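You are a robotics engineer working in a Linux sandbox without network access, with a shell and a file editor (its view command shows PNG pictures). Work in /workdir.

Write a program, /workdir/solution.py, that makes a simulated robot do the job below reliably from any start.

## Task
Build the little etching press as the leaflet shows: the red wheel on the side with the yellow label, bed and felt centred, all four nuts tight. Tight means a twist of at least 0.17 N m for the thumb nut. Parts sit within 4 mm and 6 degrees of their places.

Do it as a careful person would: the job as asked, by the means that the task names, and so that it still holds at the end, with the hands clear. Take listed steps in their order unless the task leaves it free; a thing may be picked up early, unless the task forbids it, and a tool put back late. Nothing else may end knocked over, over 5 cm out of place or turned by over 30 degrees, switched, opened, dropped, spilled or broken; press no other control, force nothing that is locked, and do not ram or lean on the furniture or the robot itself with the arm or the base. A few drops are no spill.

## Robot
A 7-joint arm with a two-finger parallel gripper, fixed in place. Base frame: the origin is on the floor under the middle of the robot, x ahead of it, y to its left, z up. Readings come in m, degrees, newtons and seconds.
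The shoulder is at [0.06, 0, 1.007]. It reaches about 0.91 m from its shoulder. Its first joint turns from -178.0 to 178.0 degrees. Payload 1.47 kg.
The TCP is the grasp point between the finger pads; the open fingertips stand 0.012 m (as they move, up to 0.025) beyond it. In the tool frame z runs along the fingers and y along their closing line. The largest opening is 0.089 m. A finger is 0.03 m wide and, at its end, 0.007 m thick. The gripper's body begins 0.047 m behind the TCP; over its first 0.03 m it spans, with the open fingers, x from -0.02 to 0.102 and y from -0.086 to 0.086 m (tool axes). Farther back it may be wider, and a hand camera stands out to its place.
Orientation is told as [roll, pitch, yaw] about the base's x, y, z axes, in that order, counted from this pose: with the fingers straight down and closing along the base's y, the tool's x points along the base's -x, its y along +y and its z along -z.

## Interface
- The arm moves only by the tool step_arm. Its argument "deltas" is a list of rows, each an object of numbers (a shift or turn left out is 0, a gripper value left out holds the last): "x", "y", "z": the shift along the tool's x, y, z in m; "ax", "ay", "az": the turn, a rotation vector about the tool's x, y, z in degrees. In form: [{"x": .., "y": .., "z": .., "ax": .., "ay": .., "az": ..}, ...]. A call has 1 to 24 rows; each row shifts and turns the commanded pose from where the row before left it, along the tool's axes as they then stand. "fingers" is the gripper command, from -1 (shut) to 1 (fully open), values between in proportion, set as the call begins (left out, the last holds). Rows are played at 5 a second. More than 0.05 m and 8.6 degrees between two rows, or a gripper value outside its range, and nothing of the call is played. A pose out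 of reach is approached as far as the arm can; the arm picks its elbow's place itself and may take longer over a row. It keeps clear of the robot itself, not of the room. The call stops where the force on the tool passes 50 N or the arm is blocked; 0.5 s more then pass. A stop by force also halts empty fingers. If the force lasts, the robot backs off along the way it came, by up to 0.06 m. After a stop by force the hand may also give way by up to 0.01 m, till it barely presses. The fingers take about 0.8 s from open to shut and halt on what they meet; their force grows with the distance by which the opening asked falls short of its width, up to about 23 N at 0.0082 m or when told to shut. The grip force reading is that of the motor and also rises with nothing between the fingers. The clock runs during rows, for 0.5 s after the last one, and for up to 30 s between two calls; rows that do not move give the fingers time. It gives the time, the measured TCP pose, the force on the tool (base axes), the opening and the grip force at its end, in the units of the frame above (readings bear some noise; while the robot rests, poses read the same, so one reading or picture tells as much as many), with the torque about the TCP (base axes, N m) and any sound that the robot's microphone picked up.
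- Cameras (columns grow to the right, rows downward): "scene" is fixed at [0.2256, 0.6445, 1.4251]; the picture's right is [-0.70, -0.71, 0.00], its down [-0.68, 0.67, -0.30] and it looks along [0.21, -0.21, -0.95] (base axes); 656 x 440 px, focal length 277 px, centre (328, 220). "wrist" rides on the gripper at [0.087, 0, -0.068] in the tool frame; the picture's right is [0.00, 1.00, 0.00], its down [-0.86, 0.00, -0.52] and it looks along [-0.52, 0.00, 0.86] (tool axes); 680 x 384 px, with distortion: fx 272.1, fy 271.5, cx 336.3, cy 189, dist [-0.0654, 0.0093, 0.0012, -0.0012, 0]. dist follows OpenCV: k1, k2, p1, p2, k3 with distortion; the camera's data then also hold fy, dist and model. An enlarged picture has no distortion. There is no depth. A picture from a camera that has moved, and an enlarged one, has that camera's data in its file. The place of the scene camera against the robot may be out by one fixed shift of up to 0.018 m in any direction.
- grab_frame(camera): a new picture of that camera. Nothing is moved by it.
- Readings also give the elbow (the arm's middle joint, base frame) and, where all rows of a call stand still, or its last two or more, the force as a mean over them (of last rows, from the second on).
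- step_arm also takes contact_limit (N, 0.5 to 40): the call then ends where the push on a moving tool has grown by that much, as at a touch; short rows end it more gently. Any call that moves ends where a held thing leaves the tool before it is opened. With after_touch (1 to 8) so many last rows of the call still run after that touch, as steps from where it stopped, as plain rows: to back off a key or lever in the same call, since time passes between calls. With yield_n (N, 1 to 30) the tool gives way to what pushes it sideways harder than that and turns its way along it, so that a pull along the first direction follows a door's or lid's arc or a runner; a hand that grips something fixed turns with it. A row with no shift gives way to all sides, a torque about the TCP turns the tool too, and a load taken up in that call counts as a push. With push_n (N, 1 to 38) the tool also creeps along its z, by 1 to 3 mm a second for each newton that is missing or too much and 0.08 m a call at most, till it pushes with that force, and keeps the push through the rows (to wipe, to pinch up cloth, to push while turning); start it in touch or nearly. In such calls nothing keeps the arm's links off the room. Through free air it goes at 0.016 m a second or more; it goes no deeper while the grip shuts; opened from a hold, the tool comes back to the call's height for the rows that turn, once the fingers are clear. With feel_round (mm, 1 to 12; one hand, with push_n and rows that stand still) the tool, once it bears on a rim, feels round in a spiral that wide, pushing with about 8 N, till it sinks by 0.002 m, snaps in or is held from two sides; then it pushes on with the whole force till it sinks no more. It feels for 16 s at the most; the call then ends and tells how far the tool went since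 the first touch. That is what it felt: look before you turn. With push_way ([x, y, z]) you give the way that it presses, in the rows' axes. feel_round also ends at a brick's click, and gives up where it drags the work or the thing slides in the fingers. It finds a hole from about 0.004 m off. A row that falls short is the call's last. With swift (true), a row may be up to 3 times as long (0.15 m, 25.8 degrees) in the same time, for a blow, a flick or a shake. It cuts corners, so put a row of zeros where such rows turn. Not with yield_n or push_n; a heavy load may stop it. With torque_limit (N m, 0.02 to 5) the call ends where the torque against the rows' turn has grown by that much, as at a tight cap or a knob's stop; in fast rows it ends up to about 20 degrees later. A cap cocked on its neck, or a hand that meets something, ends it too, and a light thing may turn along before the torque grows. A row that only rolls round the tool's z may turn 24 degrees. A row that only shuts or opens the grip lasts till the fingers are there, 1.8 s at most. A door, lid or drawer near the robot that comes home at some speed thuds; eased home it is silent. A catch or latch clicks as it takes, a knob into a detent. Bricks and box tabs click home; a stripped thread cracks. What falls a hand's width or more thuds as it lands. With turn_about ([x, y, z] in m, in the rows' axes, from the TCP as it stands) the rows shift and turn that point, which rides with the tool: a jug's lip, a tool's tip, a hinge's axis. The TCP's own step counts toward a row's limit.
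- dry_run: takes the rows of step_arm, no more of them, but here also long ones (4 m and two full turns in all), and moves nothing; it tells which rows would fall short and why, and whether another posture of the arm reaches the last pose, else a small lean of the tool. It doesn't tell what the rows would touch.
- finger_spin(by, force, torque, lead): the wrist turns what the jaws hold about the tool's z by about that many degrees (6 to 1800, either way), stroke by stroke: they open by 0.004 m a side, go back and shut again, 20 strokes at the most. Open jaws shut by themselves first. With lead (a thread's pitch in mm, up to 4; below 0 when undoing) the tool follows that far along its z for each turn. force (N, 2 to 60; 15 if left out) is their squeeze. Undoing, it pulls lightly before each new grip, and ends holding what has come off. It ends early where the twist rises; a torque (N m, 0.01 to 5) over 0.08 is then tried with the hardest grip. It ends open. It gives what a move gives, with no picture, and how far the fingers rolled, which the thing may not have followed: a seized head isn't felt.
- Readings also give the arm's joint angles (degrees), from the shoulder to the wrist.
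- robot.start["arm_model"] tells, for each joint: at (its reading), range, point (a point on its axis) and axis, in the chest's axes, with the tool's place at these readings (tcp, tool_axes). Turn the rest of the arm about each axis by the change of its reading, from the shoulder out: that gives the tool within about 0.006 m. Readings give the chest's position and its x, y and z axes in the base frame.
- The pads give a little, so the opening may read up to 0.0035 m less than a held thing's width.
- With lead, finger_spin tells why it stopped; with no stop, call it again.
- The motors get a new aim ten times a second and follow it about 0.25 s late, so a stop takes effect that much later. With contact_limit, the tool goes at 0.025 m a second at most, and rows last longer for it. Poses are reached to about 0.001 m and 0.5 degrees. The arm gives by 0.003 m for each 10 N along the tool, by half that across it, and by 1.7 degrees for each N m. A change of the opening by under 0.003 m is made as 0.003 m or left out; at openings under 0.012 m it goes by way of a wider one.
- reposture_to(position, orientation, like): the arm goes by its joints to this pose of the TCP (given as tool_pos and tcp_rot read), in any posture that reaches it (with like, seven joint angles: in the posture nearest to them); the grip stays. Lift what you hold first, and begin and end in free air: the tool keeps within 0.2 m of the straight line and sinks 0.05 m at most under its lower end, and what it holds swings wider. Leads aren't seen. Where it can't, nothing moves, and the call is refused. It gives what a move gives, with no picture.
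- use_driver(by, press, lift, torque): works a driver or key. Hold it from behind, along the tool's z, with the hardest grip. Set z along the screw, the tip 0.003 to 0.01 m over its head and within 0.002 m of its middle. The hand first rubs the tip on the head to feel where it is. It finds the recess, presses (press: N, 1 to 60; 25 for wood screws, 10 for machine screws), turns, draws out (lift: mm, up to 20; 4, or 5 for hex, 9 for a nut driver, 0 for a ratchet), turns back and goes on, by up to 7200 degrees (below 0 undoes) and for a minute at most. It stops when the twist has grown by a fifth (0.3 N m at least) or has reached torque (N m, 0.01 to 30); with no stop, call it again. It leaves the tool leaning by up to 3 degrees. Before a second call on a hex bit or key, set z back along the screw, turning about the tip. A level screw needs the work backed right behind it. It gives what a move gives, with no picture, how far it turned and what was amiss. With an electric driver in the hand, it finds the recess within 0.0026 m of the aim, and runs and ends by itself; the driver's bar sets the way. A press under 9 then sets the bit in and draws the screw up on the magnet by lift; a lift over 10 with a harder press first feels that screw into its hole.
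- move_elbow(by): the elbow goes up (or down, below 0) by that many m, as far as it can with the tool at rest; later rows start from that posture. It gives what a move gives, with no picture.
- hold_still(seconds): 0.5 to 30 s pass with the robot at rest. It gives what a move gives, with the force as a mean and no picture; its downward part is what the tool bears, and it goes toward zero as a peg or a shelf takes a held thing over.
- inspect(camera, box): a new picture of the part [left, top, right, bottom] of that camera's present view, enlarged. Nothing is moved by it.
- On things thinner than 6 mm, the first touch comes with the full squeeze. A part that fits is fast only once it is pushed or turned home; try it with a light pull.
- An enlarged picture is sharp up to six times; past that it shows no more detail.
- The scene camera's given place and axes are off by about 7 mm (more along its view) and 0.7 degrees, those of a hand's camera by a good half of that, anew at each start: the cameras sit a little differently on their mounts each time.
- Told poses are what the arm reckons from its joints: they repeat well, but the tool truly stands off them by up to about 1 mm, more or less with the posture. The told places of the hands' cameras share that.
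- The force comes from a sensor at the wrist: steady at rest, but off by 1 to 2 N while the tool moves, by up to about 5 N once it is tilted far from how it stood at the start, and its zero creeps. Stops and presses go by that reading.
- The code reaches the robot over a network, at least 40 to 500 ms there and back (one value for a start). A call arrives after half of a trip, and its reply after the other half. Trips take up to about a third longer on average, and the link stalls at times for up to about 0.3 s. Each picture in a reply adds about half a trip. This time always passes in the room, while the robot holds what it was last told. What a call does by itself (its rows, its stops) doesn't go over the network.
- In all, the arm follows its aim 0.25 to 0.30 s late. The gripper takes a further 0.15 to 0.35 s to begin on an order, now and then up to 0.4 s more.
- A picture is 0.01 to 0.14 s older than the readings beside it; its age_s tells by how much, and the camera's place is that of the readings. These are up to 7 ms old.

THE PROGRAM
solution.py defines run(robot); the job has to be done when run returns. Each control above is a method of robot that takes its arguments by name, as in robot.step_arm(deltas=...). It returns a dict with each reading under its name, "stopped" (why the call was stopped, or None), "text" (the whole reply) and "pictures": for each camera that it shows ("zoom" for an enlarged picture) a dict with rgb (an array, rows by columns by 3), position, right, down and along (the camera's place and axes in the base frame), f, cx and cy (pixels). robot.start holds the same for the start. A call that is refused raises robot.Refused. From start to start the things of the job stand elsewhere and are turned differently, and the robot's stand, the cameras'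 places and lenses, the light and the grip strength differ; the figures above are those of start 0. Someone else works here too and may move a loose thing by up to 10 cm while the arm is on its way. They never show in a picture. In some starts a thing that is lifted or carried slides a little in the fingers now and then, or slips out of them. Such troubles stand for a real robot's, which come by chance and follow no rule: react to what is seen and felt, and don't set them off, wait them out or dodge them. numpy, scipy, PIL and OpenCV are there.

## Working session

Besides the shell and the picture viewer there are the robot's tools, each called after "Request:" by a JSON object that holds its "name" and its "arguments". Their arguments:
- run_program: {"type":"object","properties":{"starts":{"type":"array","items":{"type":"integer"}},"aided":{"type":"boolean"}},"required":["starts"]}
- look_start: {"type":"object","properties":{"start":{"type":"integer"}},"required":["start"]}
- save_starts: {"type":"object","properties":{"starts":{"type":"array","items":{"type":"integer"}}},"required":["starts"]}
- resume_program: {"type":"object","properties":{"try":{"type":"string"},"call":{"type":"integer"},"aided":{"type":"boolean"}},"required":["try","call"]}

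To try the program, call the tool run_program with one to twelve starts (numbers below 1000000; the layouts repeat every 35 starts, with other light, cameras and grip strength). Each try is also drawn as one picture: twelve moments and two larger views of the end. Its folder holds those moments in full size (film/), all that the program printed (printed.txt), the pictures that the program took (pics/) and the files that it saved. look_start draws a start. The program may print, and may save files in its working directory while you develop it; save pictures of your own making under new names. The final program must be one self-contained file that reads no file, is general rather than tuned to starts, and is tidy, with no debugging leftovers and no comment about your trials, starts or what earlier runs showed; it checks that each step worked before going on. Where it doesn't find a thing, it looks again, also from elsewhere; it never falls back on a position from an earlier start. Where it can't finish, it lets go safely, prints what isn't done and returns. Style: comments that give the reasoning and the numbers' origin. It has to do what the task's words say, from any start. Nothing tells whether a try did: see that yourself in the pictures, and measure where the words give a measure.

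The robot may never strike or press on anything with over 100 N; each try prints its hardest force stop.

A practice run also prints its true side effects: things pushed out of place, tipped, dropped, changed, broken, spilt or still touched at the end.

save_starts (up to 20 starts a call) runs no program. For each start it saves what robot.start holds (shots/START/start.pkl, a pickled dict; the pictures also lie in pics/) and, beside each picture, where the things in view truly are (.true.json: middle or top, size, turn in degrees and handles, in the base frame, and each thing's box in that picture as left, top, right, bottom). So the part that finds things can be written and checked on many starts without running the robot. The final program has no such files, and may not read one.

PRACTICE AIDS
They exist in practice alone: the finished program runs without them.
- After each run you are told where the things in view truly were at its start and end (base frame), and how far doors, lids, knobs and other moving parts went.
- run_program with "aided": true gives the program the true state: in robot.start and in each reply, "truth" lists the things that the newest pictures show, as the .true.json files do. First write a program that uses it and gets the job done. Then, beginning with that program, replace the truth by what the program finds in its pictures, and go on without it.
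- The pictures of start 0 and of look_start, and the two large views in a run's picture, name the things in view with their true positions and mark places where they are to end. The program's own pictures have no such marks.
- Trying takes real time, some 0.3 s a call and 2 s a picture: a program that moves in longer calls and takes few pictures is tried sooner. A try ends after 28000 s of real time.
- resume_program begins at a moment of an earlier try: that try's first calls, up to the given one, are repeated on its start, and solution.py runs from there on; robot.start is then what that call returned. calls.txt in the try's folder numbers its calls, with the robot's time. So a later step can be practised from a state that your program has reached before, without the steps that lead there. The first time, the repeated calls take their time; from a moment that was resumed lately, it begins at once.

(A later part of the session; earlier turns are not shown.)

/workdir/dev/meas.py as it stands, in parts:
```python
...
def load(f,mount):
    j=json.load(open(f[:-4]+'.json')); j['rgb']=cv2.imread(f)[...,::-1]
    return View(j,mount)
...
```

```bash
cd /workdir && cat dev/d_tcalib.py dev/e_arm.py dev/x_phys.py dev/sv.py
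```

```text
def find_fingers(mount, view):
    """A first calibration: shift the camera till it sees the fingers where they are."""
    fingers, bare = finger_shape(view.opening), view.redrawn(view.rgb, view.f, view.centre)
    bare.blockers = []
    # The told place of the camera is off by about 4 mm along each axis.
    poses = np.array([view.tool @ shift(*d) for d in itertools.product(np.arange(-15, 16, 1.5), repeat=3)])
    poses = climb(fingers, poses, [bare], (1, 0.6, 0.3), 20, LEVEL, colour=False)
    fits = [fit(fingers, T, [bare], (0.7, 0.5, 0.4, 0.3), prior=stiffness([9, 9, 9, 0.3, 0.3, 0.3])) for T in poses[:5]]
    best = max(fits, key=lambda T: agreement(fingers, T, [bare], slack=0.15))
    mount[:] = inv(view.told) @ view.tool @ inv(best) @ view.camera
    return fingers, view.tool, bare


def calibrate(mount, frame, frame_views, finger_sights, reaches):
    """Find the wrist camera's true place on the hand, and return the frame's pose.

    The fingers, whose place is known, fix the camera's position; the frame, seen
    from several sides, fixes its axes. mount is changed in place. Each view may
    also be off by a shift of its own, as the arm's true pose is.
    """
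    size = 12 + 3 * len(frame_views)
    for reach in reaches:
        H, g = np.zeros((size, size)), np.zeros(size)
        H[:6, :6] = stiffness([10, 10, 10, 1, 1, 1])
        H[6:12, 6:12] = UPRIGHT
        H[12:, 12:] = np.eye(size - 12) / 0.3 ** 2
        for k, (shape, T, view) in enumerate([(FRAME, frame, v) for v in frame_views] + finger_sights):
            index = shown_edges(shape, T, view)
            if len(index) <= 5:
                continue
            points, across, miss, weight = edge_equations(shape, T, view, index, reach if shape is FRAME else 0.4)
            J = np.zeros((len(index), size))
            J[:, :6] = -motion_columns(points, across, view.eye) @ np.kron(np.eye(2), view.camera[:3, :3])
            if shape is FRAME:
                J[:, 6:12] = motion_columns(points, across, frame[:3, 3])
                J[:, 12 + 3 * k:15 + 3 * k] = across
            else:
                weight = 9 * weight  # the fingers are three times nearer
            H += J.T @ (J * weight[:, None])
            g += J.T @ (weight * miss)
        step = np.linalg.solve(H, g)
        mount[:] = mount @ nudged(np.eye(4), step[:6])
        frame = nudged(frame, step[6:12])
    return frame


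# ---------------------------------------------------------------------------
# The arm
# ---------------------------------------------------------------------------
DOWN = np.diag([-1.0, 1.0, -1.0, 1.0])  # the tool's axes at tcp_rot = 0


class Arm:
    """The robot's controls in poses and mm, and a model of what the arm reaches."""

    def __init__(self, robot):
        self.robot = robot
        start, model = robot.start, robot.start["arm_model"]
        chest = pose(np.array(start["chest axes"]).T, 1000 * np.array(start["chest position"]))
        self.rest = np.radians(model["at"])
        self.limits = np.array(model["range"])
        self.pivots = apply(chest, 1000 * np.array(model["point"]))
        self.axes = unit(model["axis"]) @ chest[:3, :3].T
        self.rest_tool = chest @ pose(np.array(model["tool_axes"]).T, 1000 * np.array(model["tcp"]))
        self.shoulder = self.pivots[1]
        self.aim = np.eye(4)
        self.read(start)
        wrist = start["pictures"]["wrist"]
        self.lens = wrist["f"], np.array([wrist["cx"], wrist["cy"]]), np.array(wrist["rgb"].shape[1::-1])
        self.mount, self.wood = np.eye(4), WOOD
        self.camera, self.pictures = inv(self.tool) @ View(wrist, self.mount, self.wood).told, 1

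    def read(self, reply):
        """Take in a reply. aim is the commanded pose, from which the next rows count."""
        R = Rotation.from_euler("xyz", reply["tcp_rot"], degrees=True).as_matrix()
        self.tool = pose(R @ DOWN[:3, :3], 1000 * np.array(reply["tool_pos"]))
        self.opening = 1000 * reply["grip_width"]
        self.force = np.array(reply["force"])
        self.joints = np.array(reply["joint angles"])
        self.reply = reply
        # Readings are noisier than the sum of the rows, but a stop voids that sum.
        distance, degrees = gap(self.aim, self.tool)
        self.aim = blend(self.aim, self.tool, 1 if reply.get("stopped") or distance > 3 or degrees > 1.5 else 0.2)
        return reply

    def forward(self, joints):
        """The tool's pose, and its Jacobian, at these joint angles (rad)."""
        R, p, axes, pivots = np.eye(3), np.zeros(3), [], []
        for axis, pivot, change in zip(self.axes, self.pivots, joints - self.rest):
            axes.append(R @ axis)
            pivots.append(R @ pivot + p)
            R = R @ cv2.Rodrigues(axis * change)[0]
            p = pivots[-1] - R @ pivot
        T = pose(R, p) @ self.rest_tool
        return T, np.c_[np.cross(axes, T[:3, 3] - pivots), axes].T

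    def solve(self, T):
        """Joint angles (degrees) for this pose with the elbow up, or None if out of reach."""
        azimuth = heading(T[:3, 3] - self.shoulder)
        joints = np.radians([azimuth, 10, 0, 100, 0, 75, 0])
        level = aligning(T[:3, 2], -Z) @ T
        joints[6] = np.radians(wrap(azimuth - heading(level[:3, 0])))
        # A radian counts like 300 mm, about the length of the hand.
        # The third joint, which swings the elbow out, is made dear to use.
        weight, cost = np.repeat([1 / 300, 1], 3), 1e-3 * np.diag([1, 1, 30, 1, 1, 1, 1])
        for _ in range(14):
            now, J = self.forward(joints)
            miss = weight * np.r_[T[:3, 3] - now[:3, 3], cv2.Rodrigues(T[:3, :3] @ now[:3, :3].T)[0][:, 0]]
            if np.abs(miss).max() < 1e-3:
                joints = np.degrees(joints)
                joints[6] = wrap(joints[6])
                return joints
            J = weight[:, None] * J
            step = np.linalg.solve(J.T @ J + cost, J.T @ miss)
            joints += step / max(1, np.abs(step).max() / 0.6)
        return None

    def strain(self, T):
        """0 for an easy pose, 1 at the edge of what is used, inf beyond."""
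        joints = self.solve(T)
        if joints is None:
            return np.inf
        # The arm is straight at an elbow angle of 24 degrees; near that, and near
        # the end of the last joint's range, it swings its elbow about or falls short.
        shares = [(70 - joints[3]) / 32, (joints[3] - 140) / 22, (abs(joints[6]) - 120) / 42,
                  (abs(joints[4]) - 40) / 40, (20 - joints[5]) / 50, (joints[5] - 125) / 30]
        return max(0, *shares) if max(shares) <= 1 else np.inf

    def play(self, poses, settle=1, **options):
        """Move through the poses in straight lines. False if the move was stopped.

        Rows stay a little under the robot's limits of 50 mm and 8.6 degrees.
        """
        stride, rows, last = options.pop("stride", 40), [], self.aim
        aims = [last]
        for goal in poses:
            distance, degrees = gap(last, goal)
            count, begin = int(max(distance / stride, degrees / 8.4)) + 1, last
            for k in range(count):
                here = blend(begin, goal, (k + 1) / count)
                step = inv(last) @ here
                rows.append(dict(zip(("x", "y", "z", "ax", "ay", "az"),
                                     map(float, (*step[:3, 3] / 1000, *rotvec(step))))))
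                last = here
                aims.append(here)
        rows += [{"x": 0.0}] * settle
        for k in range(0, len(rows), 24):
            self.aim = aims[:k + 25][-1]
            if self.read(self.robot.step_arm(deltas=rows[k:k + 24], **options))["stopped"]:
                return False
        return True

    def swing(self, goal):
        """Poses on a straight line to the goal, turned as the joints would turn the hand."""
        begin, end = self.solve(self.aim), self.solve(goal)
        if begin is None or end is None:
            return [goal]
        count = int(max(np.abs(end - begin).max() / 8, gap(self.aim, goal)[0] / 39)) + 1
        return [pose(self.forward(np.radians(begin + (end - begin) * share))[0][:3, :3],
                     self.aim[:3, 3] + (goal[:3, 3] - self.aim[:3, 3]) * share)
                for share in np.arange(1, count) / count] + [goal]

    def fingers(self, opening):
        """Drive the fingers to an opening in mm, and wait till they are there."""
        command = float(np.clip(opening / 44.4 - 1, -1, 1))
        self.read(self.robot.step_arm(deltas=[{"x": 0.0}] * 3, fingers=command))

    def pause(self, seconds=0.5):
        return self.read(self.robot.hold_still(seconds=seconds))

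    def picture(self, pixel, zoom):
        """An enlarged wrist picture round that pixel of the whole view."""
        size = self.lens[2]
        half = size / zoom / 2
        middle = np.clip(pixel, half, size - half)
        corners = [int(round(v)) for v in (*(middle - half), *(middle + half))]
        reply = self.robot.inspect(camera="wrist", box=corners)
        view = View(reply["pictures"]["zoom"], self.mount, self.wood)
        # The camera's told place is steadier than the tool's reading. So the offset
        # between the two is averaged, and the tool's pose is taken from the camera's.
        self.pictures += 1
        self.camera = blend(self.camera, inv(self.tool) @ view.told, 1 / self.pictures)
        view.tool, view.opening = view.told @ inv(self.camera), self.opening
        view.blockers = [(hand(round(self.opening), False), view.tool)]
        return view

    def pixel(self, points):
        """Where points lie in the wrist camera's whole view, barrel distortion included."""
        local = apply(inv(self.tool @ self.camera @ self.mount), points)
        flat = local[..., :2] / np.maximum(local[..., 2:], 1e-3)
        bend = 1 - 0.06 * np.minimum((flat ** 2).sum(-1, keepdims=True), 2)
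        return self.lens[1] + self.lens[0] * flat * bend

    def picture_of(self, points, room=1.25):
        """The most enlarged picture (6 times at most) that holds all the points."""
        pixels = self.pixel(points)
        low, high = pixels.min(0), pixels.max(0)
        zoom = np.min(self.lens[2] / (room * (high - low) + 1))
        return self.picture((low + high) / 2, np.clip(zoom, 1, 6))

    def panorama(self):
        """One sharp picture of all that lies beyond the open fingertips, from six enlarged ones."""
        f, centre, size = 780.0, np.array([1000.0, 550.0]), (2000, 760)
        canvas = np.zeros((size[1], size[0], 3), np.uint8)
        for spot in itertools.product((0.17, 0.83, 0.5), (0.17, 0.505)):
            tile = self.picture(self.lens[2] * spot, 2.9)
            ratio = f / tile.f
            cv2.warpAffine(tile.rgb, np.c_[ratio * np.eye(2), centre - ratio * tile.centre], size, canvas,
                           cv2.INTER_LINEAR, cv2.BORDER_TRANSPARENT)
        return tile.redrawn(canvas, f, centre)

    def viewpoint(self, target, distance, side, slant, lean=20):
        """The tool pose from which the camera sees target at that distance.

        side is the direction, seen from the target, in which the camera lies and
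        slant the angle of the line of sight from the vertical. lean is the angle
        between that line and the fingers, 31 for the middle of the picture; less
        keeps the target farther from the fingertips.
        """
        R = (turn(Z, side) @ turn(Y, 180 + slant - lean) @ turn(Z, 180))[:3, :3]
        eye = target + distance * (turn(Z, side) @ turn(Y, slant))[:3, 2]
        return pose(R, eye - R @ self.camera[:3, 3])


import pickle
LOG=open('log.txt','w')
def log(*a): print(*a,file=LOG,flush=True)
np.set_printoptions(suppress=True,precision=2)
def grasp(width,tip,c=Y,a=-Z):
    return pose(np.array([np.cross(c,a),c,a]).T,np.array(tip,float)-a*fingertip(width))
def run(robot):
    arm=Arm(robot); TR=robot.start['truth']; B=740
    def truth(name,sh):
        return [shift(*1000*np.array(t['centre']))@turn(Z,t['yaw'])@shift(*-sh.middle) for t in TR if t['name']==name]
    def go(goal,safe=B+175):
        up=lambda T: shift(z=max(0,safe-T[2,3]))@T
        arm.play([up(arm.aim)],settle=0); arm.play(arm.swing(up(goal))+[goal],settle=2)
    def state(tag): log(tag,'t',arm.reply['t'],'stop',arm.reply['stopped'],'F',arm.force,'M',arm.reply['moment'],'w',round(arm.opening,1),arm.reply['finger_force'],arm.reply.get('sound'))
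    def keep(tag,v,items):
        im=np.ascontiguousarray(v.rgb[...,::-1])
        for sh,T in items:
            for p in v.project(apply(T,sh.point[shown_edges(sh,T,v)])): cv2.circle(im,tuple(int(round(16*x)) for x in p),6,(255,0,255),-1,cv2.LINE_AA,4)
        cv2.imwrite('o_%s.jpg'%tag,im)
    F=truth('press frame',FRAME)[0]; F[2,3]=B; f=F[:3,3]; az=heading(f-arm.shoulder); V=[]
    for side,slant,d in ((az+100,35,330),(az,20,330),(az-100,35,330)):
        go(arm.viewpoint(f+(0,0,50),d,side,slant,25),B+250); V.append(arm.picture_of(f+box((-80,80),(-80,80),(0,90)),1))
    go(arm.viewpoint(f+apply(turn(Z,az),[-50,-300,0]),300,az-60,0,31),B+250)
    fs=find_fingers(arm.mount,arm.picture((340,300),1.9))
    F=calibrate(arm.mount,F,V,[fs],[5,4,3,3,2,2,1.5,1.5,1,1,1]); log('frame',F[:3,3],arm.mount[:3,3])
    jobs=[]
    for T,y in zip(truth('brass bearing',BEARING),(1,-1)): jobs.append(('bearing',BEARING,T,shift(0,y*CHEEK_Y,SLOT_Z),17,grasp(17,(0,0,5)),POST_Z))
    jobs.append(('drive',DRIVE,truth('drive roller',DRIVE)[0],shift(0,0,33.5),26,grasp(26,(0,0,-6),X),POST_Z+4))
    jobs.append(('bed',BED,truth('press bed',BED)[0],shift(0,0,REST_Z),54,grasp(54,(54,0,1)),STUD_Z))
    jobs.append(('felt',FELT,truth('felt pad',FELT)[0],shift(0,0,52.5),52,grasp(52,(54,0,-2)),STUD_Z))
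    jobs.append(('roller',ROLLER,truth('top roller',ROLLER)[0],shift(0,0,68.5),26,grasp(26,(0,0,-6),X),POST_Z+8))
    for T,y in zip(truth('pressure block',BLOCK),(1,-1)): jobs.append(('block',BLOCK,T,shift(0,y*CHEEK_Y,76.5),17,grasp(17,(0,0,7)),POST_Z))
    for T,y in zip(truth('yoke bar',YOKE),(1,-1)): jobs.append(('yoke',YOKE,T,shift(0,y*CHEEK_Y,POST_Z),14,grasp(14,(0,0,1)),STUD_Z))
    for T,(x,y) in zip(truth('thumb nut',NUT),((1,1),(-1,-1),(1,-1),(-1,1))): jobs.append(('nut',NUT,T,shift(x*STUD_X,y*CHEEK_Y,101),25,grasp(25,(0,0,5)),STUD_Z))
    for n,(name,sh,T,seat,w,G,mouth) in enumerate(jobs):
        tag='%02d%s'%(n,name); log('=====',tag)
        tw=[np.eye(4)] if name=='drive' else [turn(Z,a) for a in range(0,360,30 if name=='nut' else 180)]
        o=[(max(arm.strain(T@a@G@turn(Z,fl)),arm.strain(F@seat@b@G@turn(Z,fl)))+.01*k,a,b,fl) for k,(a,b,fl) in enumerate(itertools.product(tw,tw if name!='nut' else [np.eye(4),turn(Z,180)],(0,180)))]
        o=[(c+(5 if name in('bed','felt') and fl==0 else 0),a,b,fl) for c,a,b,fl in o]
        c,a,b,fl=min(o,key=lambda x:x[0]); log('strain',c,fl)
        T=T@a; G=G@turn(Z,fl); seat=seat@b
        arm.fingers(min(w+30,88))
        V=[]
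        for dy in(-35,35):
            go(shift(z=120)@T@G@shift(0,dy,0),B+140 if dy>0 else B+175); V.append(arm.picture_of(apply(T,sh.corners),1.6))
        P=climb(sh,scattered(sh,T[None],500,2*np.ones(3),np.ones(3)*(8 if 'roller' in name else 3)),V,(2,1,.5),20,colour=0)
        P=[fit(sh,p,V,(1.5,1,.7,.5,.5)) for p in P[:4]]; T1=max(P,key=lambda p:agreement(sh,p,V))
        if name in('drive','roller'):
            y=T1[:3,1]; x=unit(np.cross(y,Z)); T1[:3,:3]=np.array([x,y,np.cross(x,y)]).T
        else:
            T1=fit(sh,pose(turn(Z,heading((T if name=='nut' else T1)[:3,0]))[:3,:3],T1[:3,3]),V,(1,.7,.5),prior=UPRIGHT)
            if name=='nut': T1[:3,:3]=T[:3,:3]
        log('pose',T1[:3,3],(inv(T)@T1)[:3,3],rotvec(inv(T)@T1),agreement(sh,T1,V)); T=T1; keep(tag+'a',V[1],[(sh,T)])
        arm.fingers(w+12)
        arm.play([T@G@shift(z=-25)],settle=1); ok=arm.play([T@G],stride=5,contact_limit=6); state('down')
        arm.fingers(w-9); state('grip')
        H=inv(arm.tool)@T
        arm.play([shift(z=15)@arm.aim],stride=5); arm.pause(); state('lifted')
        hover=shift(z=mouth+10-seat[2,3])@F@seat
        go(hover@inv(H)); state('hover')
        v=arm.picture_of(np.vstack([apply(hover,sh.corners),apply(F,box((-38,38),seat[1,3]+np.array([-8,8]),(80,109)))]),1.2)
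        v.blockers=[(hand(w,False),v.tool)]
        T2=fit(sh,v.tool@H,[v],(2,1.5,1,.7,.5,.4),prior=stiffness([3,.2,3,1,8,1],v.tool)); H2=inv(v.tool)@T2
        F2=fit(FRAME,F,[v],(1.5,1,.7,.5),[(sh,T2)],prior=stiffness([.5,.5,.2,.01,.01,.3]))
        log('in hand',H2[:3,3]-H[:3,3],rotvec(H2@inv(H)),agreement(sh,T2,[v]),'frame',(inv(F)@F2)[:3,3],agreement(FRAME,F2,[v],[(sh,T2)])); keep(tag+'b',v,[(sh,T2),(FRAME,F2)])
        if name in('drive','roller','nut'):
            ax=Z if name=='nut' else Y; H2[:3,:3]=(aligning(H[:3,:3]@ax,H2[:3,:3]@ax)@H)[:3,:3]
        at=lambda z: shift(z=z-seat[2,3])@F@seat@inv(H2)
        zs=lambda: (inv(F)@arm.tool@H2)[:3,3]
        arm.play([at(mouth+3)],stride=4)
        drop={'bed':5.5,'felt':1.5}.get(name,-1.5)
        ok=arm.play([at(max(mouth-6,seat[2,3]+drop))],stride=1.5,contact_limit=5); state('mouth'); log(zs())
        if ok and name!='nut':
            ok=arm.play([at(seat[2,3]+drop+4)],stride=5,contact_limit=8,settle=0); state('slide'); log(zs())
            ok=arm.play([at(seat[2,3]+drop)],stride=1,contact_limit=4); state('seat'); log(zs())
        arm.pause(); state('rest'); log(zs())
        if name=='nut':
            for k in range(4):
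                r=arm.read(robot.finger_spin(by=1800,force=15,torque=0.25,lead=1.0)); arm.aim=arm.tool; log(r['text']); log(zs(),{k:v for k,v in r.items() if k not in('text','truth','pictures') and k not in robot.start})
                if r['stopped'] or 'twist' in r['text']: break
        arm.fingers(w+6); state('open')
        arm.play([shift(z=20)@arm.aim],stride=5,contact_limit=8); state('up')
        arm.play([shift(z=max(0,B+175-arm.aim[2,3]))@arm.aim],settle=2)
        v=arm.picture_of(apply(F,box((-60,60),(-45,45),(20,115))),1); keep(tag+'c',v,[(sh,F@seat)])
import os; os.environ["OPENBLAS_NUM_THREADS"]="1"
import sys,pickle,json,glob,time
for _f in sorted(glob.glob('/workdir/dev/[a-l]_*.py')):
    if not os.path.basename(_f).startswith('m_'): exec(compile('import numpy as np\n' and open(_f).read(),_f,'exec'))
def overlay(view,items,sc=1,others=()):
    im=np.ascontiguousarray(view.rgb[...,::-1]); im=cv2.resize(im,None,fx=sc,fy=sc,interpolation=cv2.INTER_CUBIC if sc>=1 else cv2.INTER_AREA)
    for sh,T in items:
        i=shown_edges(sh,T,view,others)
        for p in view.project(apply(T,sh.point[i])):
            cv2.circle(im,tuple(int(round(16*v)) for v in (p+.5)*sc-.5),10,(255,0,255),-1,cv2.LINE_AA,4)
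    return im
def grid(ims,cols,out='/workdir/m.png'):
    ims=list(ims); h=max(i.shape[0] for i in ims); w=max(i.shape[1] for i in ims)
    ims=[np.pad(i,((0,h-i.shape[0]),(0,w-i.shape[1]),(0,0))) for i in ims]
    while len(ims)%cols: ims.append(ims[0]*0)
    cv2.imwrite(out,np.vstack([np.hstack(ims[k:k+cols]) for k in range(0,len(ims),cols)]))
def mk(e,mount,wood=None):
    v=View.__new__(View); v.rgb=cv2.imdecode(e['rgb'],1); v.told=e['told'].copy(); v.mount=mount; v.tool=e['tool']; v.f=e['f']; v.centre=e['centre']; v.size=np.array(v.rgb.shape[1::-1]); v._drawn={}; v.opening=e['opening']
    v.blockers=[(hand(round(v.opening),False),v.tool)]
    if wood is not None: v.wood=np.float32([wood_tone(v.rgb,wood)[0],*wood[1:]])
    return v
def survey(s):
    f=sorted(glob.glob(f'/workdir/runs/*_start{s}/survey.pkl'))[-1]
    D=pickle.load(open(f,'rb')); m=np.eye(4)
    w=wood_tone(mk(D['over'][0],m).rgb,(4.8,.28,.42))
    return {k:(v if k=='truth' else [mk(e,m,w) for e in v]) for k,v in D.items()},m
```

```bash
cd /workdir && cat dev/t4.py dev/t6.py; cat runs/010_start0/log.txt | cut -c1-330 | head -60; cat runs/010_start0/printed.txt | head -20; ls runs/010_start0 runs/010_start0/film; cat shots/0/pics/*scene.true.json | head -c 1500
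```

```text
exec(open('/workdir/dev/sv.py').read())
np.set_printoptions(suppress=True,precision=2,linewidth=200)
C=pickle.load(open('dev/cal5.pkl','rb')); P=pickle.load(open('dev/poses.pkl','rb'))
ims=[]; OUT={}
for s in C:
    D,m=survey(s); F=C[s][0]; m[:]=C[s][1]; V=D['over']+D['pano'][1:2]; B=F[2,3]
    t0=time.time()
    poses=np.array([pose(turn(Z,heading(F[:3,3]-(60,0,0))-90+a)[:3,:3],F[:3,3]+p) for a in range(-60,61,5) for p in box(np.arange(-220,221,16.),np.arange(-220,221,16.),[0])])
    sc,L=best_fit(LEAFLET,poses,[v.crop(F[:3,3],900,.5) for v in V],10,[(FRAME,F)],ways=FLAT)
    out=['%.2f'%sc,(inv(L)@F)[:3,3].round(),round(heading(L[:3,0]),1),round(time.time()-t0,1)]
    known=[(FRAME,F),(LEAFLET,L)]; V=D['pano']
    W=[v.crop(F[:3,3],900,1).relief() for v in V]
    for sh in (ROLLER_BOARD,FITTINGS_BOARD):
        t0=time.time()
        pts=apply(L,box(np.arange(-480,481,8.),np.arange(-270,-30,8.),[0]))
        pts=pts[np.min([np.linalg.norm((pts-T[:3,3])[:,:2],axis=1) for _,T in known],0)>140]
        poses=np.array([pose((turn(Z,b)@L)[:3,:3],p) for b in (-4,0,4) for p in pts])
        sc,T=best_fit(sh,poses,W,4,known,ways=FLAT,colour=False); known.append((sh,T))
        out+=['%.2f'%sc,(inv(L)@T)[:2,3].round(),round(heading((inv(L)@T)[:3,0]),1),round(time.time()-t0,1)]
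    bed=[T for n,T in P[s] if n=='press bed'][0]; yk=np.mean([T[:3,3] for n,T in P[s] if n=='yoke bar'],0)
    print(s,*out,'| bed',(inv(known[2][1])@bed)[:2,3],'yoke',apply(inv(known[3][1]),yk)[:2]); OUT[s]=known
    if s in(0,9): ims.append(overlay(W[1],known,.8))
grid(ims,1); pickle.dump({s:[T for _,T in k] for s,k in OUT.items()},open('dev/big.pkl','wb'))
exec(open('/workdir/dev/sv.py').read())
np.set_printoptions(suppress=True,precision=1,linewidth=200)
C=pickle.load(open('dev/cal5.pkl','rb')); P=pickle.load(open('dev/poses.pkl','rb')); G=pickle.load(open('dev/big.pkl','rb'))
N={'drive roller':DRIVE,'press bed':BED,'felt pad':FELT,'top roller':ROLLER,'brass bearing':BEARING,'pressure block':BLOCK,'yoke bar':YOKE,'thumb nut':NUT}
for s in map(int,sys.argv[1:]):
    D,m=survey(s); F=C[s][0]; m[:]=C[s][1]; V=D['pano']; L=G[s][1]
    known=[(FRAME,F),(LEAFLET,L)]; t0=time.time(); out=[]
    top=bench_top(D['over']+V,L,known); lo,hi=top.min(0),top.max(0); print(lo,hi)
    spots=apply(L,box(np.arange(lo[0],hi[0],4.),np.arange(lo[1],hi[1],4.),[8,16,24,34,50]))
    for shapes,n in (((DRIVE,),1),((BED,),1),((FELT,),1),((ROLLER,),1),((YOKE,),2),((BLOCK,),2),((NUT,BEARING),6)):
        R=[]
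        for b in blobs(shapes[0],V,spots,n+2,known,[(top,L)]):
            r=[(*locate(sh,V,b,known),sh) for sh in shapes]; r.sort(key=lambda x:-x[0]); R.append(r)
        o=[]
        for r in R:
            sc,T,sh=r[0]
            d=[(np.linalg.norm(apply(T,sh.middle)-apply(U,sh.middle)),U) for nm,U in P[s] if N.get(nm) is sh]; e,U=min(d,key=lambda x:x[0])
            ax=sh.axis if sh.axis is not None else Z
            an=min(angle(T[:3,:3]@S[:3,:3]@ax,U[:3,:3]@ax) for S in sh.twins)
            o.append('%s%.2f%s%s'%(sh.name[:2] if len(shapes)>1 else '',sc,'/%.2f'%r[1][0] if len(r)>1 else '','*' if e<3 and an<8 else '(%.0f,%.0f)'%(e,an) if e<15 else ''))
        R.sort(key=lambda r:-r[0][0]); known+=[(r[0][2],r[0][1]) for r in R[:n]]
        out.append(shapes[0].name.split()[-1]+' '+' '.join(o))
    print(s,' | '.join(out),round(time.time()-t0),flush=True)
frame [365.06 509.91 740.25] [ 1.21 -1.78 -2.97]
===== 00bearing
strain 0.0 0
pose [461.26 430.39 739.23] [ 1.38  0.25 -0.77] [ 0.  -0.  -0.4] 0.8493919100069769
down t 41.2 stop None F [0.1 0.1 0.2] M [-0.02, 0.03, 0.0] w 28.8 0.2 None
grip t 43.0 stop None F [0.1 0.  0.3] M [-0.03, 0.03, 0.0] w 17.2 20.5 None
lifted t 45.8 stop None F [ 0.1  0.  -0.2] M [-0.01, 0.02, 0.01] w 17.2 20.1 None
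hover t 54.6 stop None F [ 0.1  0.1 -0.1] M [-0.02, 0.04, 0.01] w 17.2 20.4 None
in hand [-0.28 -0.29  0.2 ] [-0.97 -1.18 -0.59] 0.8087430045171354 frame [0.58 0.17 0.03] 0.7480221521630064
mouth t 58.3 stop stopped in row 8: the force on the tool changed by as much as was asked; the commanded pose now lies on the row's line, as far along as the tool got F [-0.7  0.2  0.3] M [-0.04, 0.05, 0.01] w 17.2 20.6 None
[-0.06 37.02 90.2 ]
rest t 59.4 stop None F [-0.8  0.1 -0.3] M [-0.02, 0.03, 0.0] w 17.2 20.5 None
[-0.06 37.02 90.3 ]
open t 61.2 stop None F [0.1 0.1 0. ] M [-0.03, 0.03, 0.0] w 23.6 0.0 None
up t 63.1 stop None F [-0.1  0.2 -0.2] M [-0.03, 0.0, 0.0] w 23.6 0.1 None
===== 01bearing
strain 0.0 0
pose [520.15 342.92 748.38] [1.58 0.05 0.38] [ 0.   -0.   -0.08] 0.8468143291615173
down t 82.9 stop None F [-0.2  0.1  0. ] M [-0.02, -0.03, 0.0] w 29.6 0.1 None
grip t 84.5 stop None F [0.2 0.1 0.2] M [-0.01, -0.02, 0.0] w 17.2 21.4 None
lifted t 87.3 stop None F [-0.2  0.3 -0.3] M [-0.06, -0.03, 0.0] w 17.2 21.6 None
hover t 93.1 stop stopped in row 18: the held thing left the tool; the commanded pose is now the measured one F [-0.3  0.   0. ] M [-0.01, -0.06, -0.01] w 6.8 0.0 None
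in hand [-0.92  0.02 -0.08] [ 0.11 -1.38  0.16] 0.490926431735674 frame [ 0.14  0.29 -0.03] 0.7246866059489013
mouth t 101.1 stop None F [-0.3  0.2  0.1] M [-0.04, -0.04, 0.0] w 6.8 0.0 None
[ -0.03 -37.08  87.39]
slide t 102.3 stop stopped in row 3: the force on the tool changed by as much as was asked; the commanded pose now lies on the row's line, as far along as the tool got F [-0.5 -0.1  0.2] M [-0.04, -0.06, 0.0] w 7.2 0.1 None
[ -0.3  -37.51  86.69]
seat t 103.8 stop stopped in row 4: the force on the tool changed by as much as was asked; the commanded pose now lies on the row's line, as far along as the tool got F [-0.3  0.   0.6] M [-0.02, -0.06, 0.0] w 6.8 0.0 None
[ -0.31 -37.23  86.59]
rest t 104.9 stop None F [-0.5  0.   0.3] M [-0.02, -0.05, 0.0] w 6.8 0.1 None
[ -0.24 -37.3   86.59]
open t 106.5 stop None F [-0.5  0.1  0. ] M [-0.02, -0.08, -0.01] w 22.8 0.0 None
up t 108.4 stop None F [-0.5 -0.1  0. ] M [0.0, -0.06, -0.01] w 22.8 0.0 None
===== 02drive
strain 0.7689418612730509 180
pose [242.21 596.43 778.16] [1.26 0.51 0.16] [ 0.92 -0.   -0.07] 0.6539002588265828
down t 129.5 stop None F [-0.4  0.  -0.3] M [-0.01, -0.06, 0.0] w 38.0 0.0 None
grip t 131.2 stop None F [-0.5  1.  -0.1] M [0.0, -0.04, -0.02] w 26.0 19.4 None
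lifted t 133.9 stop None F [-0.4  0.3 -3.2] M [0.0, -0.11, -0.01] w 26.0 19.1 None
hover t 145.9 stop None F [-0.3  0.3 -3.1] M [-0.09, 0.02, -0.01] w 26.0 19.3 None
in hand [-0.04  0.41 -0.08] [ 0.06 -0.54 -0.18] 0.4341362369016781 frame [ 0.27  0.2  -0.38] 0.5868181021973266
mouth t 149.5 stop None F [-0.3  0.2 -3.2] M [-0.08, 0.01, -0.01] w 26.0 19.3 None
[ 0.06  0.35 90.69]
slide t 152.3 stop None F [-0.3  0.1 -3. ] M [-0.09, 0.01, -0.01] w 26.0 19.1 None
[-0.3   0.47 36.09]
seat t 154.2 stop None F [-0.1  0.7 -1.2] M [-0.11, 0.02, 0.0] w 26.0 19.3 None
[ 0.34  0.27 32.39]
rest t 155.3 stop None F [-0.1  0.7 -0.7] M [-0.11, 0.03, 0.0] w 26.0 18.8 None
[ 0.27  0.52 32.29]
open t 157.0 stop None F [-0.3  0.2 -0.2] M [-0.05, -0.05, -0.01] w 32.4 0.1 None
up t 158.8 stop None F [-0.3  0.3 -0.4] M [-0.05, -0.04, -0.01] w 32.4 0.0 None
===== 03bed
strain inf 0
pose [221.32 738.13 751.49] [ 4.38  1.74 -5.51] [-0.    0.   -0.06] 0.8579051403518035
down t 177.9 stop None F [-0.2  0.2 -0.3] M [-0.04, -0.01, -0.01] w 65.6 0.1 None
grip t 179.7 stop None F [0.  0.6 0.1] M [-0.05, -0.01, -0.03] w 54.0 19.8 None
lifted t 181.7 stop None F [-0.1  0.4  0.3] M [-0.05, -0.03, -0.03] w 54.0 20.0 None
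hover t 189.3 stop None F [-0.2  0.2 -1.8] M [0.03, 0.02, -0.02] w 54.0 20.1 None
in hand [-0.04 -0.05 -0.52] [0.05 0.57 0.75] 0.18072018246636828 frame [ 0.39  0.01 -0.1 ] 0.4692386309114802
mouth t 193.0 stop None F [-0.2  0.1 -1.9] M [0.04, 0.04, 0.0] w 54.0 20.1 None
runs/010_start0:
calls.txt
film
film.png
log.txt
o_00bearinga.jpg
o_00bearingb.jpg
o_00bearingc.jpg
o_01bearinga.jpg
o_01bearingb.jpg
o_01bearingc.jpg
o_02drivea.jpg
o_02driveb.jpg
o_02drivec.jpg
o_03beda.jpg
o_03bedb.jpg
o_03bedc.jpg
o_04felta.jpg
o_04feltb.jpg
o_04feltc.jpg
o_05rollera.jpg
o_05rollerb.jpg
o_05rollerc.jpg
o_06blocka.jpg
o_06blockb.jpg
o_06blockc.jpg
o_07blocka.jpg
o_07blockb.jpg
o_07blockc.jpg
o_08yokea.jpg
o_08yokeb.jpg
o_08yokec.jpg
o_09yokea.jpg
o_09yokeb.jpg
o_09yokec.jpg
o_10nuta.jpg
o_10nutb.jpg
o_10nutc.jpg
o_11nuta.jpg
o_11nutb.jpg
o_11nutc.jpg
o_12nuta.jpg
o_12nutb.jpg
o_12nutc.jpg
o_13nuta.jpg
o_13nutb.jpg
o_13nutc.jpg
pics
printed.txt
solution.py

runs/010_start0/film:
00_0s.png
01_43s.png
02_73s.png
03_112s.png
04_141s.png
05_200s.png
06_252s.png
07_349s.png
08_437s.png
09_782s.png
10_937s.png
11_1110s.png
{"time_s": 0.0, "things": [{"name": "press frame", "centre": [0.364, 0.51, 0.795], "size": [0.19, 0.092, 0.109], "yaw": 133.0, "tilt": 0, "foot_top_z": [0.74, 0.849], "box": [305, 192, 345, 266]}, {"name": "drive roller", "centre": [0.233, 0.589, 0.778], "size": [0.054, 0.116, 0.054], "yaw": -45.0, "tilt": 1, "foot_top_z": [0.75, 0.806], "box": [316, 275, 368, 299]}, {"name": "press bed", "centre": [0.217, 0.74, 0.76], "size": [0.17, 0.054, 0.006], "yaw": -45.0, "tilt": 0, "foot_top_z": [0.757, 0.763], "box": [283, 302, 311, 386]}, {"name": "felt pad", "centre": [0.131, 0.7, 0.758], "size": [0.11, 0.052, 0.003], "yaw": -62.0, "tilt": 0, "foot_top_z": [0.757, 0.76], "box":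 [319, 329, 357, 390]}, {"name": "top roller", "centre": [0.144, 0.613, 0.761], "size": [0.026, 0.084, 0.026], "yaw": -31.0, "tilt": 7, "foot_top_z": [0.746, 0.775], "box": [343, 316, 381, 333]}, {"name": "brass bearing", "centre": [0.46, 0.431, 0.748], "size": [0.024, 0.017, 0.016], "yaw": -36.0, "tilt": 0, "foot_top_z": [0.74, 0.756], "box": [318, 176, 326, 188]}, {"name": "pressure block", "centre": [0.486, 0.374, 0.756], "size": [0.024, 0.017, 0.016], "yaw": -68.0, "tilt": 0, "foot_top_z": [0.748, 0.764], "box": [326, 155, 335, 167]}, {"name": "yoke bar", "centre": [0.547, 0.41, 0.761], "size": [0.072, 0.014, 0.008], "yaw": -45.0, "tilt": 0, "foot_top_z": [0.757, 0.765], "box": [302, 141, 308, 166]}, {"name": "brass bearing", "centre": [0.519, 0.344, 0.756], "size": [0.024, 0.017, 0.016], "yaw": -45.0, "t
```

View /workdir/start0/pics/000_scene.png

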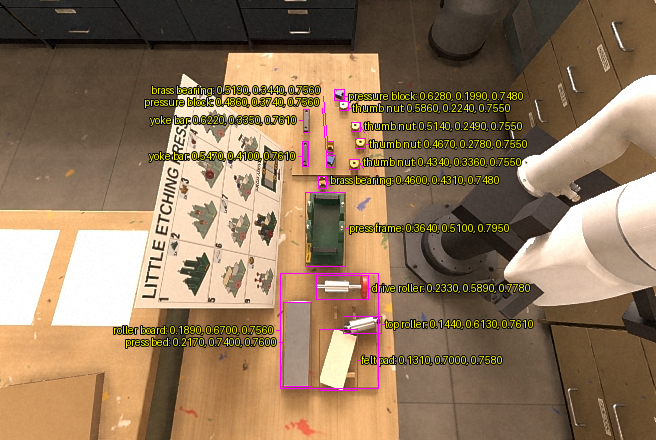

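```bash
cd /workdir && cat runs/010_start0/log.txt | cut -c1-260 | sed -n 60,200p | grep -v '^\[' | grep -E '=====|mouth|slide|seat|rest|twist|in hand|up t' | cut -c1-220; cat tab.py
```

```text
mouth t 193.0 stop None F [-0.2  0.1 -1.9] M [0.04, 0.04, 0.0] w 54.0 20.1 None
slide t 195.7 stop None F [-0.3  0.2 -1.7] M [0.03, 0.02, 0.0] w 54.0 20.0 None
seat t 197.6 stop None F [ 0.2 -0.6  1. ] M [-0.19, -0.31, -0.04] w 54.0 20.3 None
rest t 198.7 stop None F [-0.5  0.5  0.3] M [-0.12, -0.18, 0.02] w 54.0 19.8 None
up t 202.0 stop None F [-0.3  0.2 -0.4] M [-0.04, -0.03, -0.01] w 60.4 0.0 None
===== 04felt
in hand [-0.85  0.11  0.59] [-0.39  0.19  0.03] 0.32061301493129846 frame [0.05 0.01 0.  ] 0.5065767927233182
mouth t 234.9 stop None F [-0.4  0.3 -0.6] M [-0.05, -0.05, 0.01] w 52.4 22.7 None
slide t 237.6 stop None F [-1.9  1.2  0. ] M [-0.02, 0.0, 0.05] w 52.4 22.9 None
seat t 239.5 stop None F [-2.2  1.9  1.5] M [0.03, -0.04, 0.07] w 52.4 22.9 None
rest t 240.6 stop None F [-2.2  1.8  1.4] M [0.03, -0.05, 0.08] w 52.4 22.5 None
up t 244.7 stop None F [-0.8  0.8 -0.7] M [-0.05, 0.02, 0.01] w 57.6 0.1 None
===== 05roller
in hand [-0.59 -0.1   0.12] [ 0.02  0.18 -1.43] 0.4665467877671355 frame [0.3  0.28 0.01] 0.3367951678672047
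mouth t 276.9 stop None F [-0.1  0.2 -2.6] M [-0.04, -0.01, -0.01] w 25.2 22.4 None
slide t 278.6 stop None F [ 1.1 -2.4 -1.9] M [-0.11, -0.02, 0.3] w 25.6 22.3 None
seat t 280.5 stop None F [ 1.8 -2.  -0.3] M [-0.08, -0.01, 0.3] w 25.6 22.7 None
rest t 281.6 stop None F [ 1.9 -2.  -0.5] M [-0.06, -0.04, 0.29] w 25.6 22.6 None
up t 285.1 stop None F [-0.1  0.1 -0.1] M [-0.03, -0.01, -0.02] w 32.0 0.1 None
===== 06block
in hand [-0.83 -0.31  0.77] [-1.3  -0.81 -0.96] 0.754756556286424 frame [ 0.25  0.27 -0.03] 0.483901361102654
mouth t 317.8 stop stopped in row 8: the force on the tool changed by as much as was asked; the commanded pose now lies on the row's line, as far along as the tool got F [-0.4 -0.2  0.3] M [-0.01, 0.06, -0.01] w 16.8 18.
rest t 318.9 stop None F [-0.3 -0.4  0.1] M [-0.01, 0.04, 0.0] w 16.8 18.6 None
up t 322.4 stop None F [ 0.2  0.2 -0.1] M [-0.04, 0.05, -0.01] w 23.2 0.0 None
===== 07block
in hand [-2.27  0.1   1.87] [0.54 0.06 0.23] 0.7948928726169825 frame [ 0.35  0.37 -0.07] 0.49553772850239175
mouth t 352.5 stop None F [-2.1  2.1  2.2] M [0.03, 0.08, 0.01] w 16.8 18.0 None
slide t 353.6 stop None F [-2.2  3.8  0.7] M [0.05, 0.07, -0.02] w 16.8 17.8 None
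seat t 355.5 stop None F [-3.   2.9  3. ] M [0.03, 0.05, -0.05] w 16.8 17.7 None
rest t 356.6 stop None F [-2.8  3.2  2.3] M [0.04, 0.05, -0.03] w 16.8 17.9 None
up t 360.5 stop None F [ 0.   0.  -0.2] M [-0.01, -0.01, 0.01] w 23.2 0.0 None
===== 08yoke
in hand [ 0.42 -0.04  0.61] [-0.1  -0.01 -0.18] 0.8166246739221035 frame [ 0.33  0.17 -0.02] 0.4399961984947718
mouth t 397.2 stop stopped in row 8: the force on the tool changed by as much as was asked; the commanded pose now lies on the row's line, as far along as the tool got F [-0.3  0.   0.4] M [-0.04, 0.05, -0.02] w 14.0 20.
rest t 398.3 stop None F [-0.4 -0.1  0. ] M [-0.03, 0.04, -0.02] w 14.0 20.5 None
up t 401.9 stop None F [ 0.1  0.  -0.3] M [0.0, 0.03, -0.01] w 20.4 0.1 None
===== 09yoke
in hand [ 0.68 -0.2   0.39] [-0.65  0.37 -0.12] 0.8025421281800229 frame [ 0.24  0.37 -0.02] 0.3768898946140823
mouth t 440.8 stop stopped in row 7: the force on the tool changed by as much as was asked; the commanded pose now lies on the row's line, as far along as the tool got F [-0.7 -0.4 -0.4] M [0.02, 0.05, 0.02] w 14.0 19.4 
rest t 441.9 stop None F [-0.7 -0.1 -0.7] M [0.03, 0.06, 0.01] w 14.0 20.3 None
up t 445.8 stop None F [ 0.  -0.2 -0.3] M [0.02, 0.01, 0.0] w 20.4 0.0 None
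===== 10nut
in hand [ 0.81  0.25 -0.32] [1.32 0.46 0.  ] 0.8222057515547673 frame [0.3  0.17 0.03] 0.2448892750539215
mouth t 483.2 stop stopped in row 6: the force on the tool changed by as much as was asked; the commanded pose now lies on the row's line, as far along as the tool got F [-0.2 -0.3  0.3] M [0.03, -0.01, 0.0] w 24.8 22.3 
rest t 484.3 stop None F [-0.2 -0.2  0. ] M [0.03, 0.0, 0.0] w 24.8 22.8 None
import json,pickle,numpy as np,sys
for i in range(20):
    s=pickle.load(open(f'shots/{i}/start.pkl','rb'))
    th={}
    T=[]
    for c in('scene','wrist'):
        for t in json.load(open(f'shots/{i}/pics/000_{c}.true.json'))['things']:
            if not any(t['name']==u['name'] and t['centre']==u['centre'] for u in T): T.append(t)
    b=[t for t in T if t['name']=='yoke bar']
    b=[t for t in T if t['name']=='press bed'][0]
    a=np.radians(b['yaw']); R=np.array([[np.cos(a),np.sin(a)],[-np.sin(a),np.cos(a)]])
    print('--',i,'tool',s['tool_pos'],s['tcp_rot'],'shz',s['chest position'][2],'bed',b['centre'],b['yaw'],'cam',np.round(s['pictures']['scene']['position'],2),s['pictures']['scene']['f'], 'robot',np.round(R@(np.array([.06,0])-b['centre'][:2]),2), len(T))
    print('   ',' | '.join('%s %d,%d,%d y%d t%d'%(''.join(w[:2] for w in t['name'].split()),*np.round(1000*R@(np.array(t['centre'][:2])-b['centre'][:2])),round(1000*(t['centre'][2]-.74)),(t['yaw']-b['yaw']+180)%360-180,t['tilt']) for t in T if t is not b))
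```

```bash
cd /workdir && python3 - <<'E'
import json,glob,numpy as np
for s in range(20):
    T={}
    for f in glob.glob(f'shots/{s}/pics/*.true.json'):
        for t in json.load(open(f))['things']: T[(t['name'],tuple(t['centre']))]=t
    T=list(T.values()); F=[t for t in T if t['name']=='press frame']
    if not F: print(s,'no frame'); continue
    F=F[0]; c=np.array(F['centre'])*1000
    out=[]
    for t in T:
        p=np.array(t['centre'])*1000
        if t['tilt']>3 : out.append('%s tilt%d z%d'%(t['name'].split()[-1],t['tilt'],p[2]-740))
    far=max(np.hypot(t['centre'][0]*1000-60,t['centre'][1]*1000) for t in T if 'board' not in t['name'] and 'leaf' not in t['name'])
    near=min(np.hypot(t['centre'][0]*1000-60,t['centre'][1]*1000) for t in T if 'board' not in t['name'] and 'leaf' not in t['name'])
    az=np.degrees(np.arctan2(c[1],c[0]-60))
    print(s,len(T),'r%d az%d yaw-az %d'%(np.hypot(c[0]-60,c[1]),az,(F['yaw']-az+180)%360-180),'range %d..%d'%(near,far),'; '.join(out))
E
```

```text
0 16 r593 az59 yaw-az 73 range 492..756 roller tilt7 z21
1 16 r586 az58 yaw-az -104 range 440..706 roller tilt52 z21
2 16 r413 az60 yaw-az -36 range 330..605 roller tilt15 z26
3 16 r525 az53 yaw-az -103 range 416..645 roller tilt15 z22; roller tilt12 z25; block tilt25 z12
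4 16 r523 az58 yaw-az -109 range 379..648 block tilt23 z13
5 16 r525 az60 yaw-az -109 range 399..679 block tilt21 z13
6 16 r529 az54 yaw-az -99 range 387..628 nut tilt90 z12
7 16 r540 az58 yaw-az -101 range 403..674 roller tilt12 z19
8 16 r433 az67 yaw-az 144 range 334..631 nut tilt90 z12
9 16 r590 az62 yaw-az -103 range 440..742 pad tilt120 z58; roller tilt7 z21
10 16 r486 az22 yaw-az -115 range 320..658 block tilt90 z8; nut tilt51 z11
11 16 r428 az63 yaw-az 60 range 336..628 
12 16 r488 az61 yaw-az -65 range 395..667 
13 16 r545 az63 yaw-az -106 range 389..706 roller tilt15 z22; pad tilt22 z33; roller tilt7 z21; block tilt90 z8
14 16 r592 az57 yaw-az -10 range 486..772 bearing tilt32 z11
15 16 r489 az60 yaw-az -120 range 392..678 
16 16 r557 az54 yaw-az -96 range 460..721 bearing tilt34 z15
17 16 r643 az48 yaw-az -74 range 548..762 
18 16 r505 az72 yaw-az 156 range 403..699 
19 16 r580 az63 yaw-az -104 range 431..743 
```

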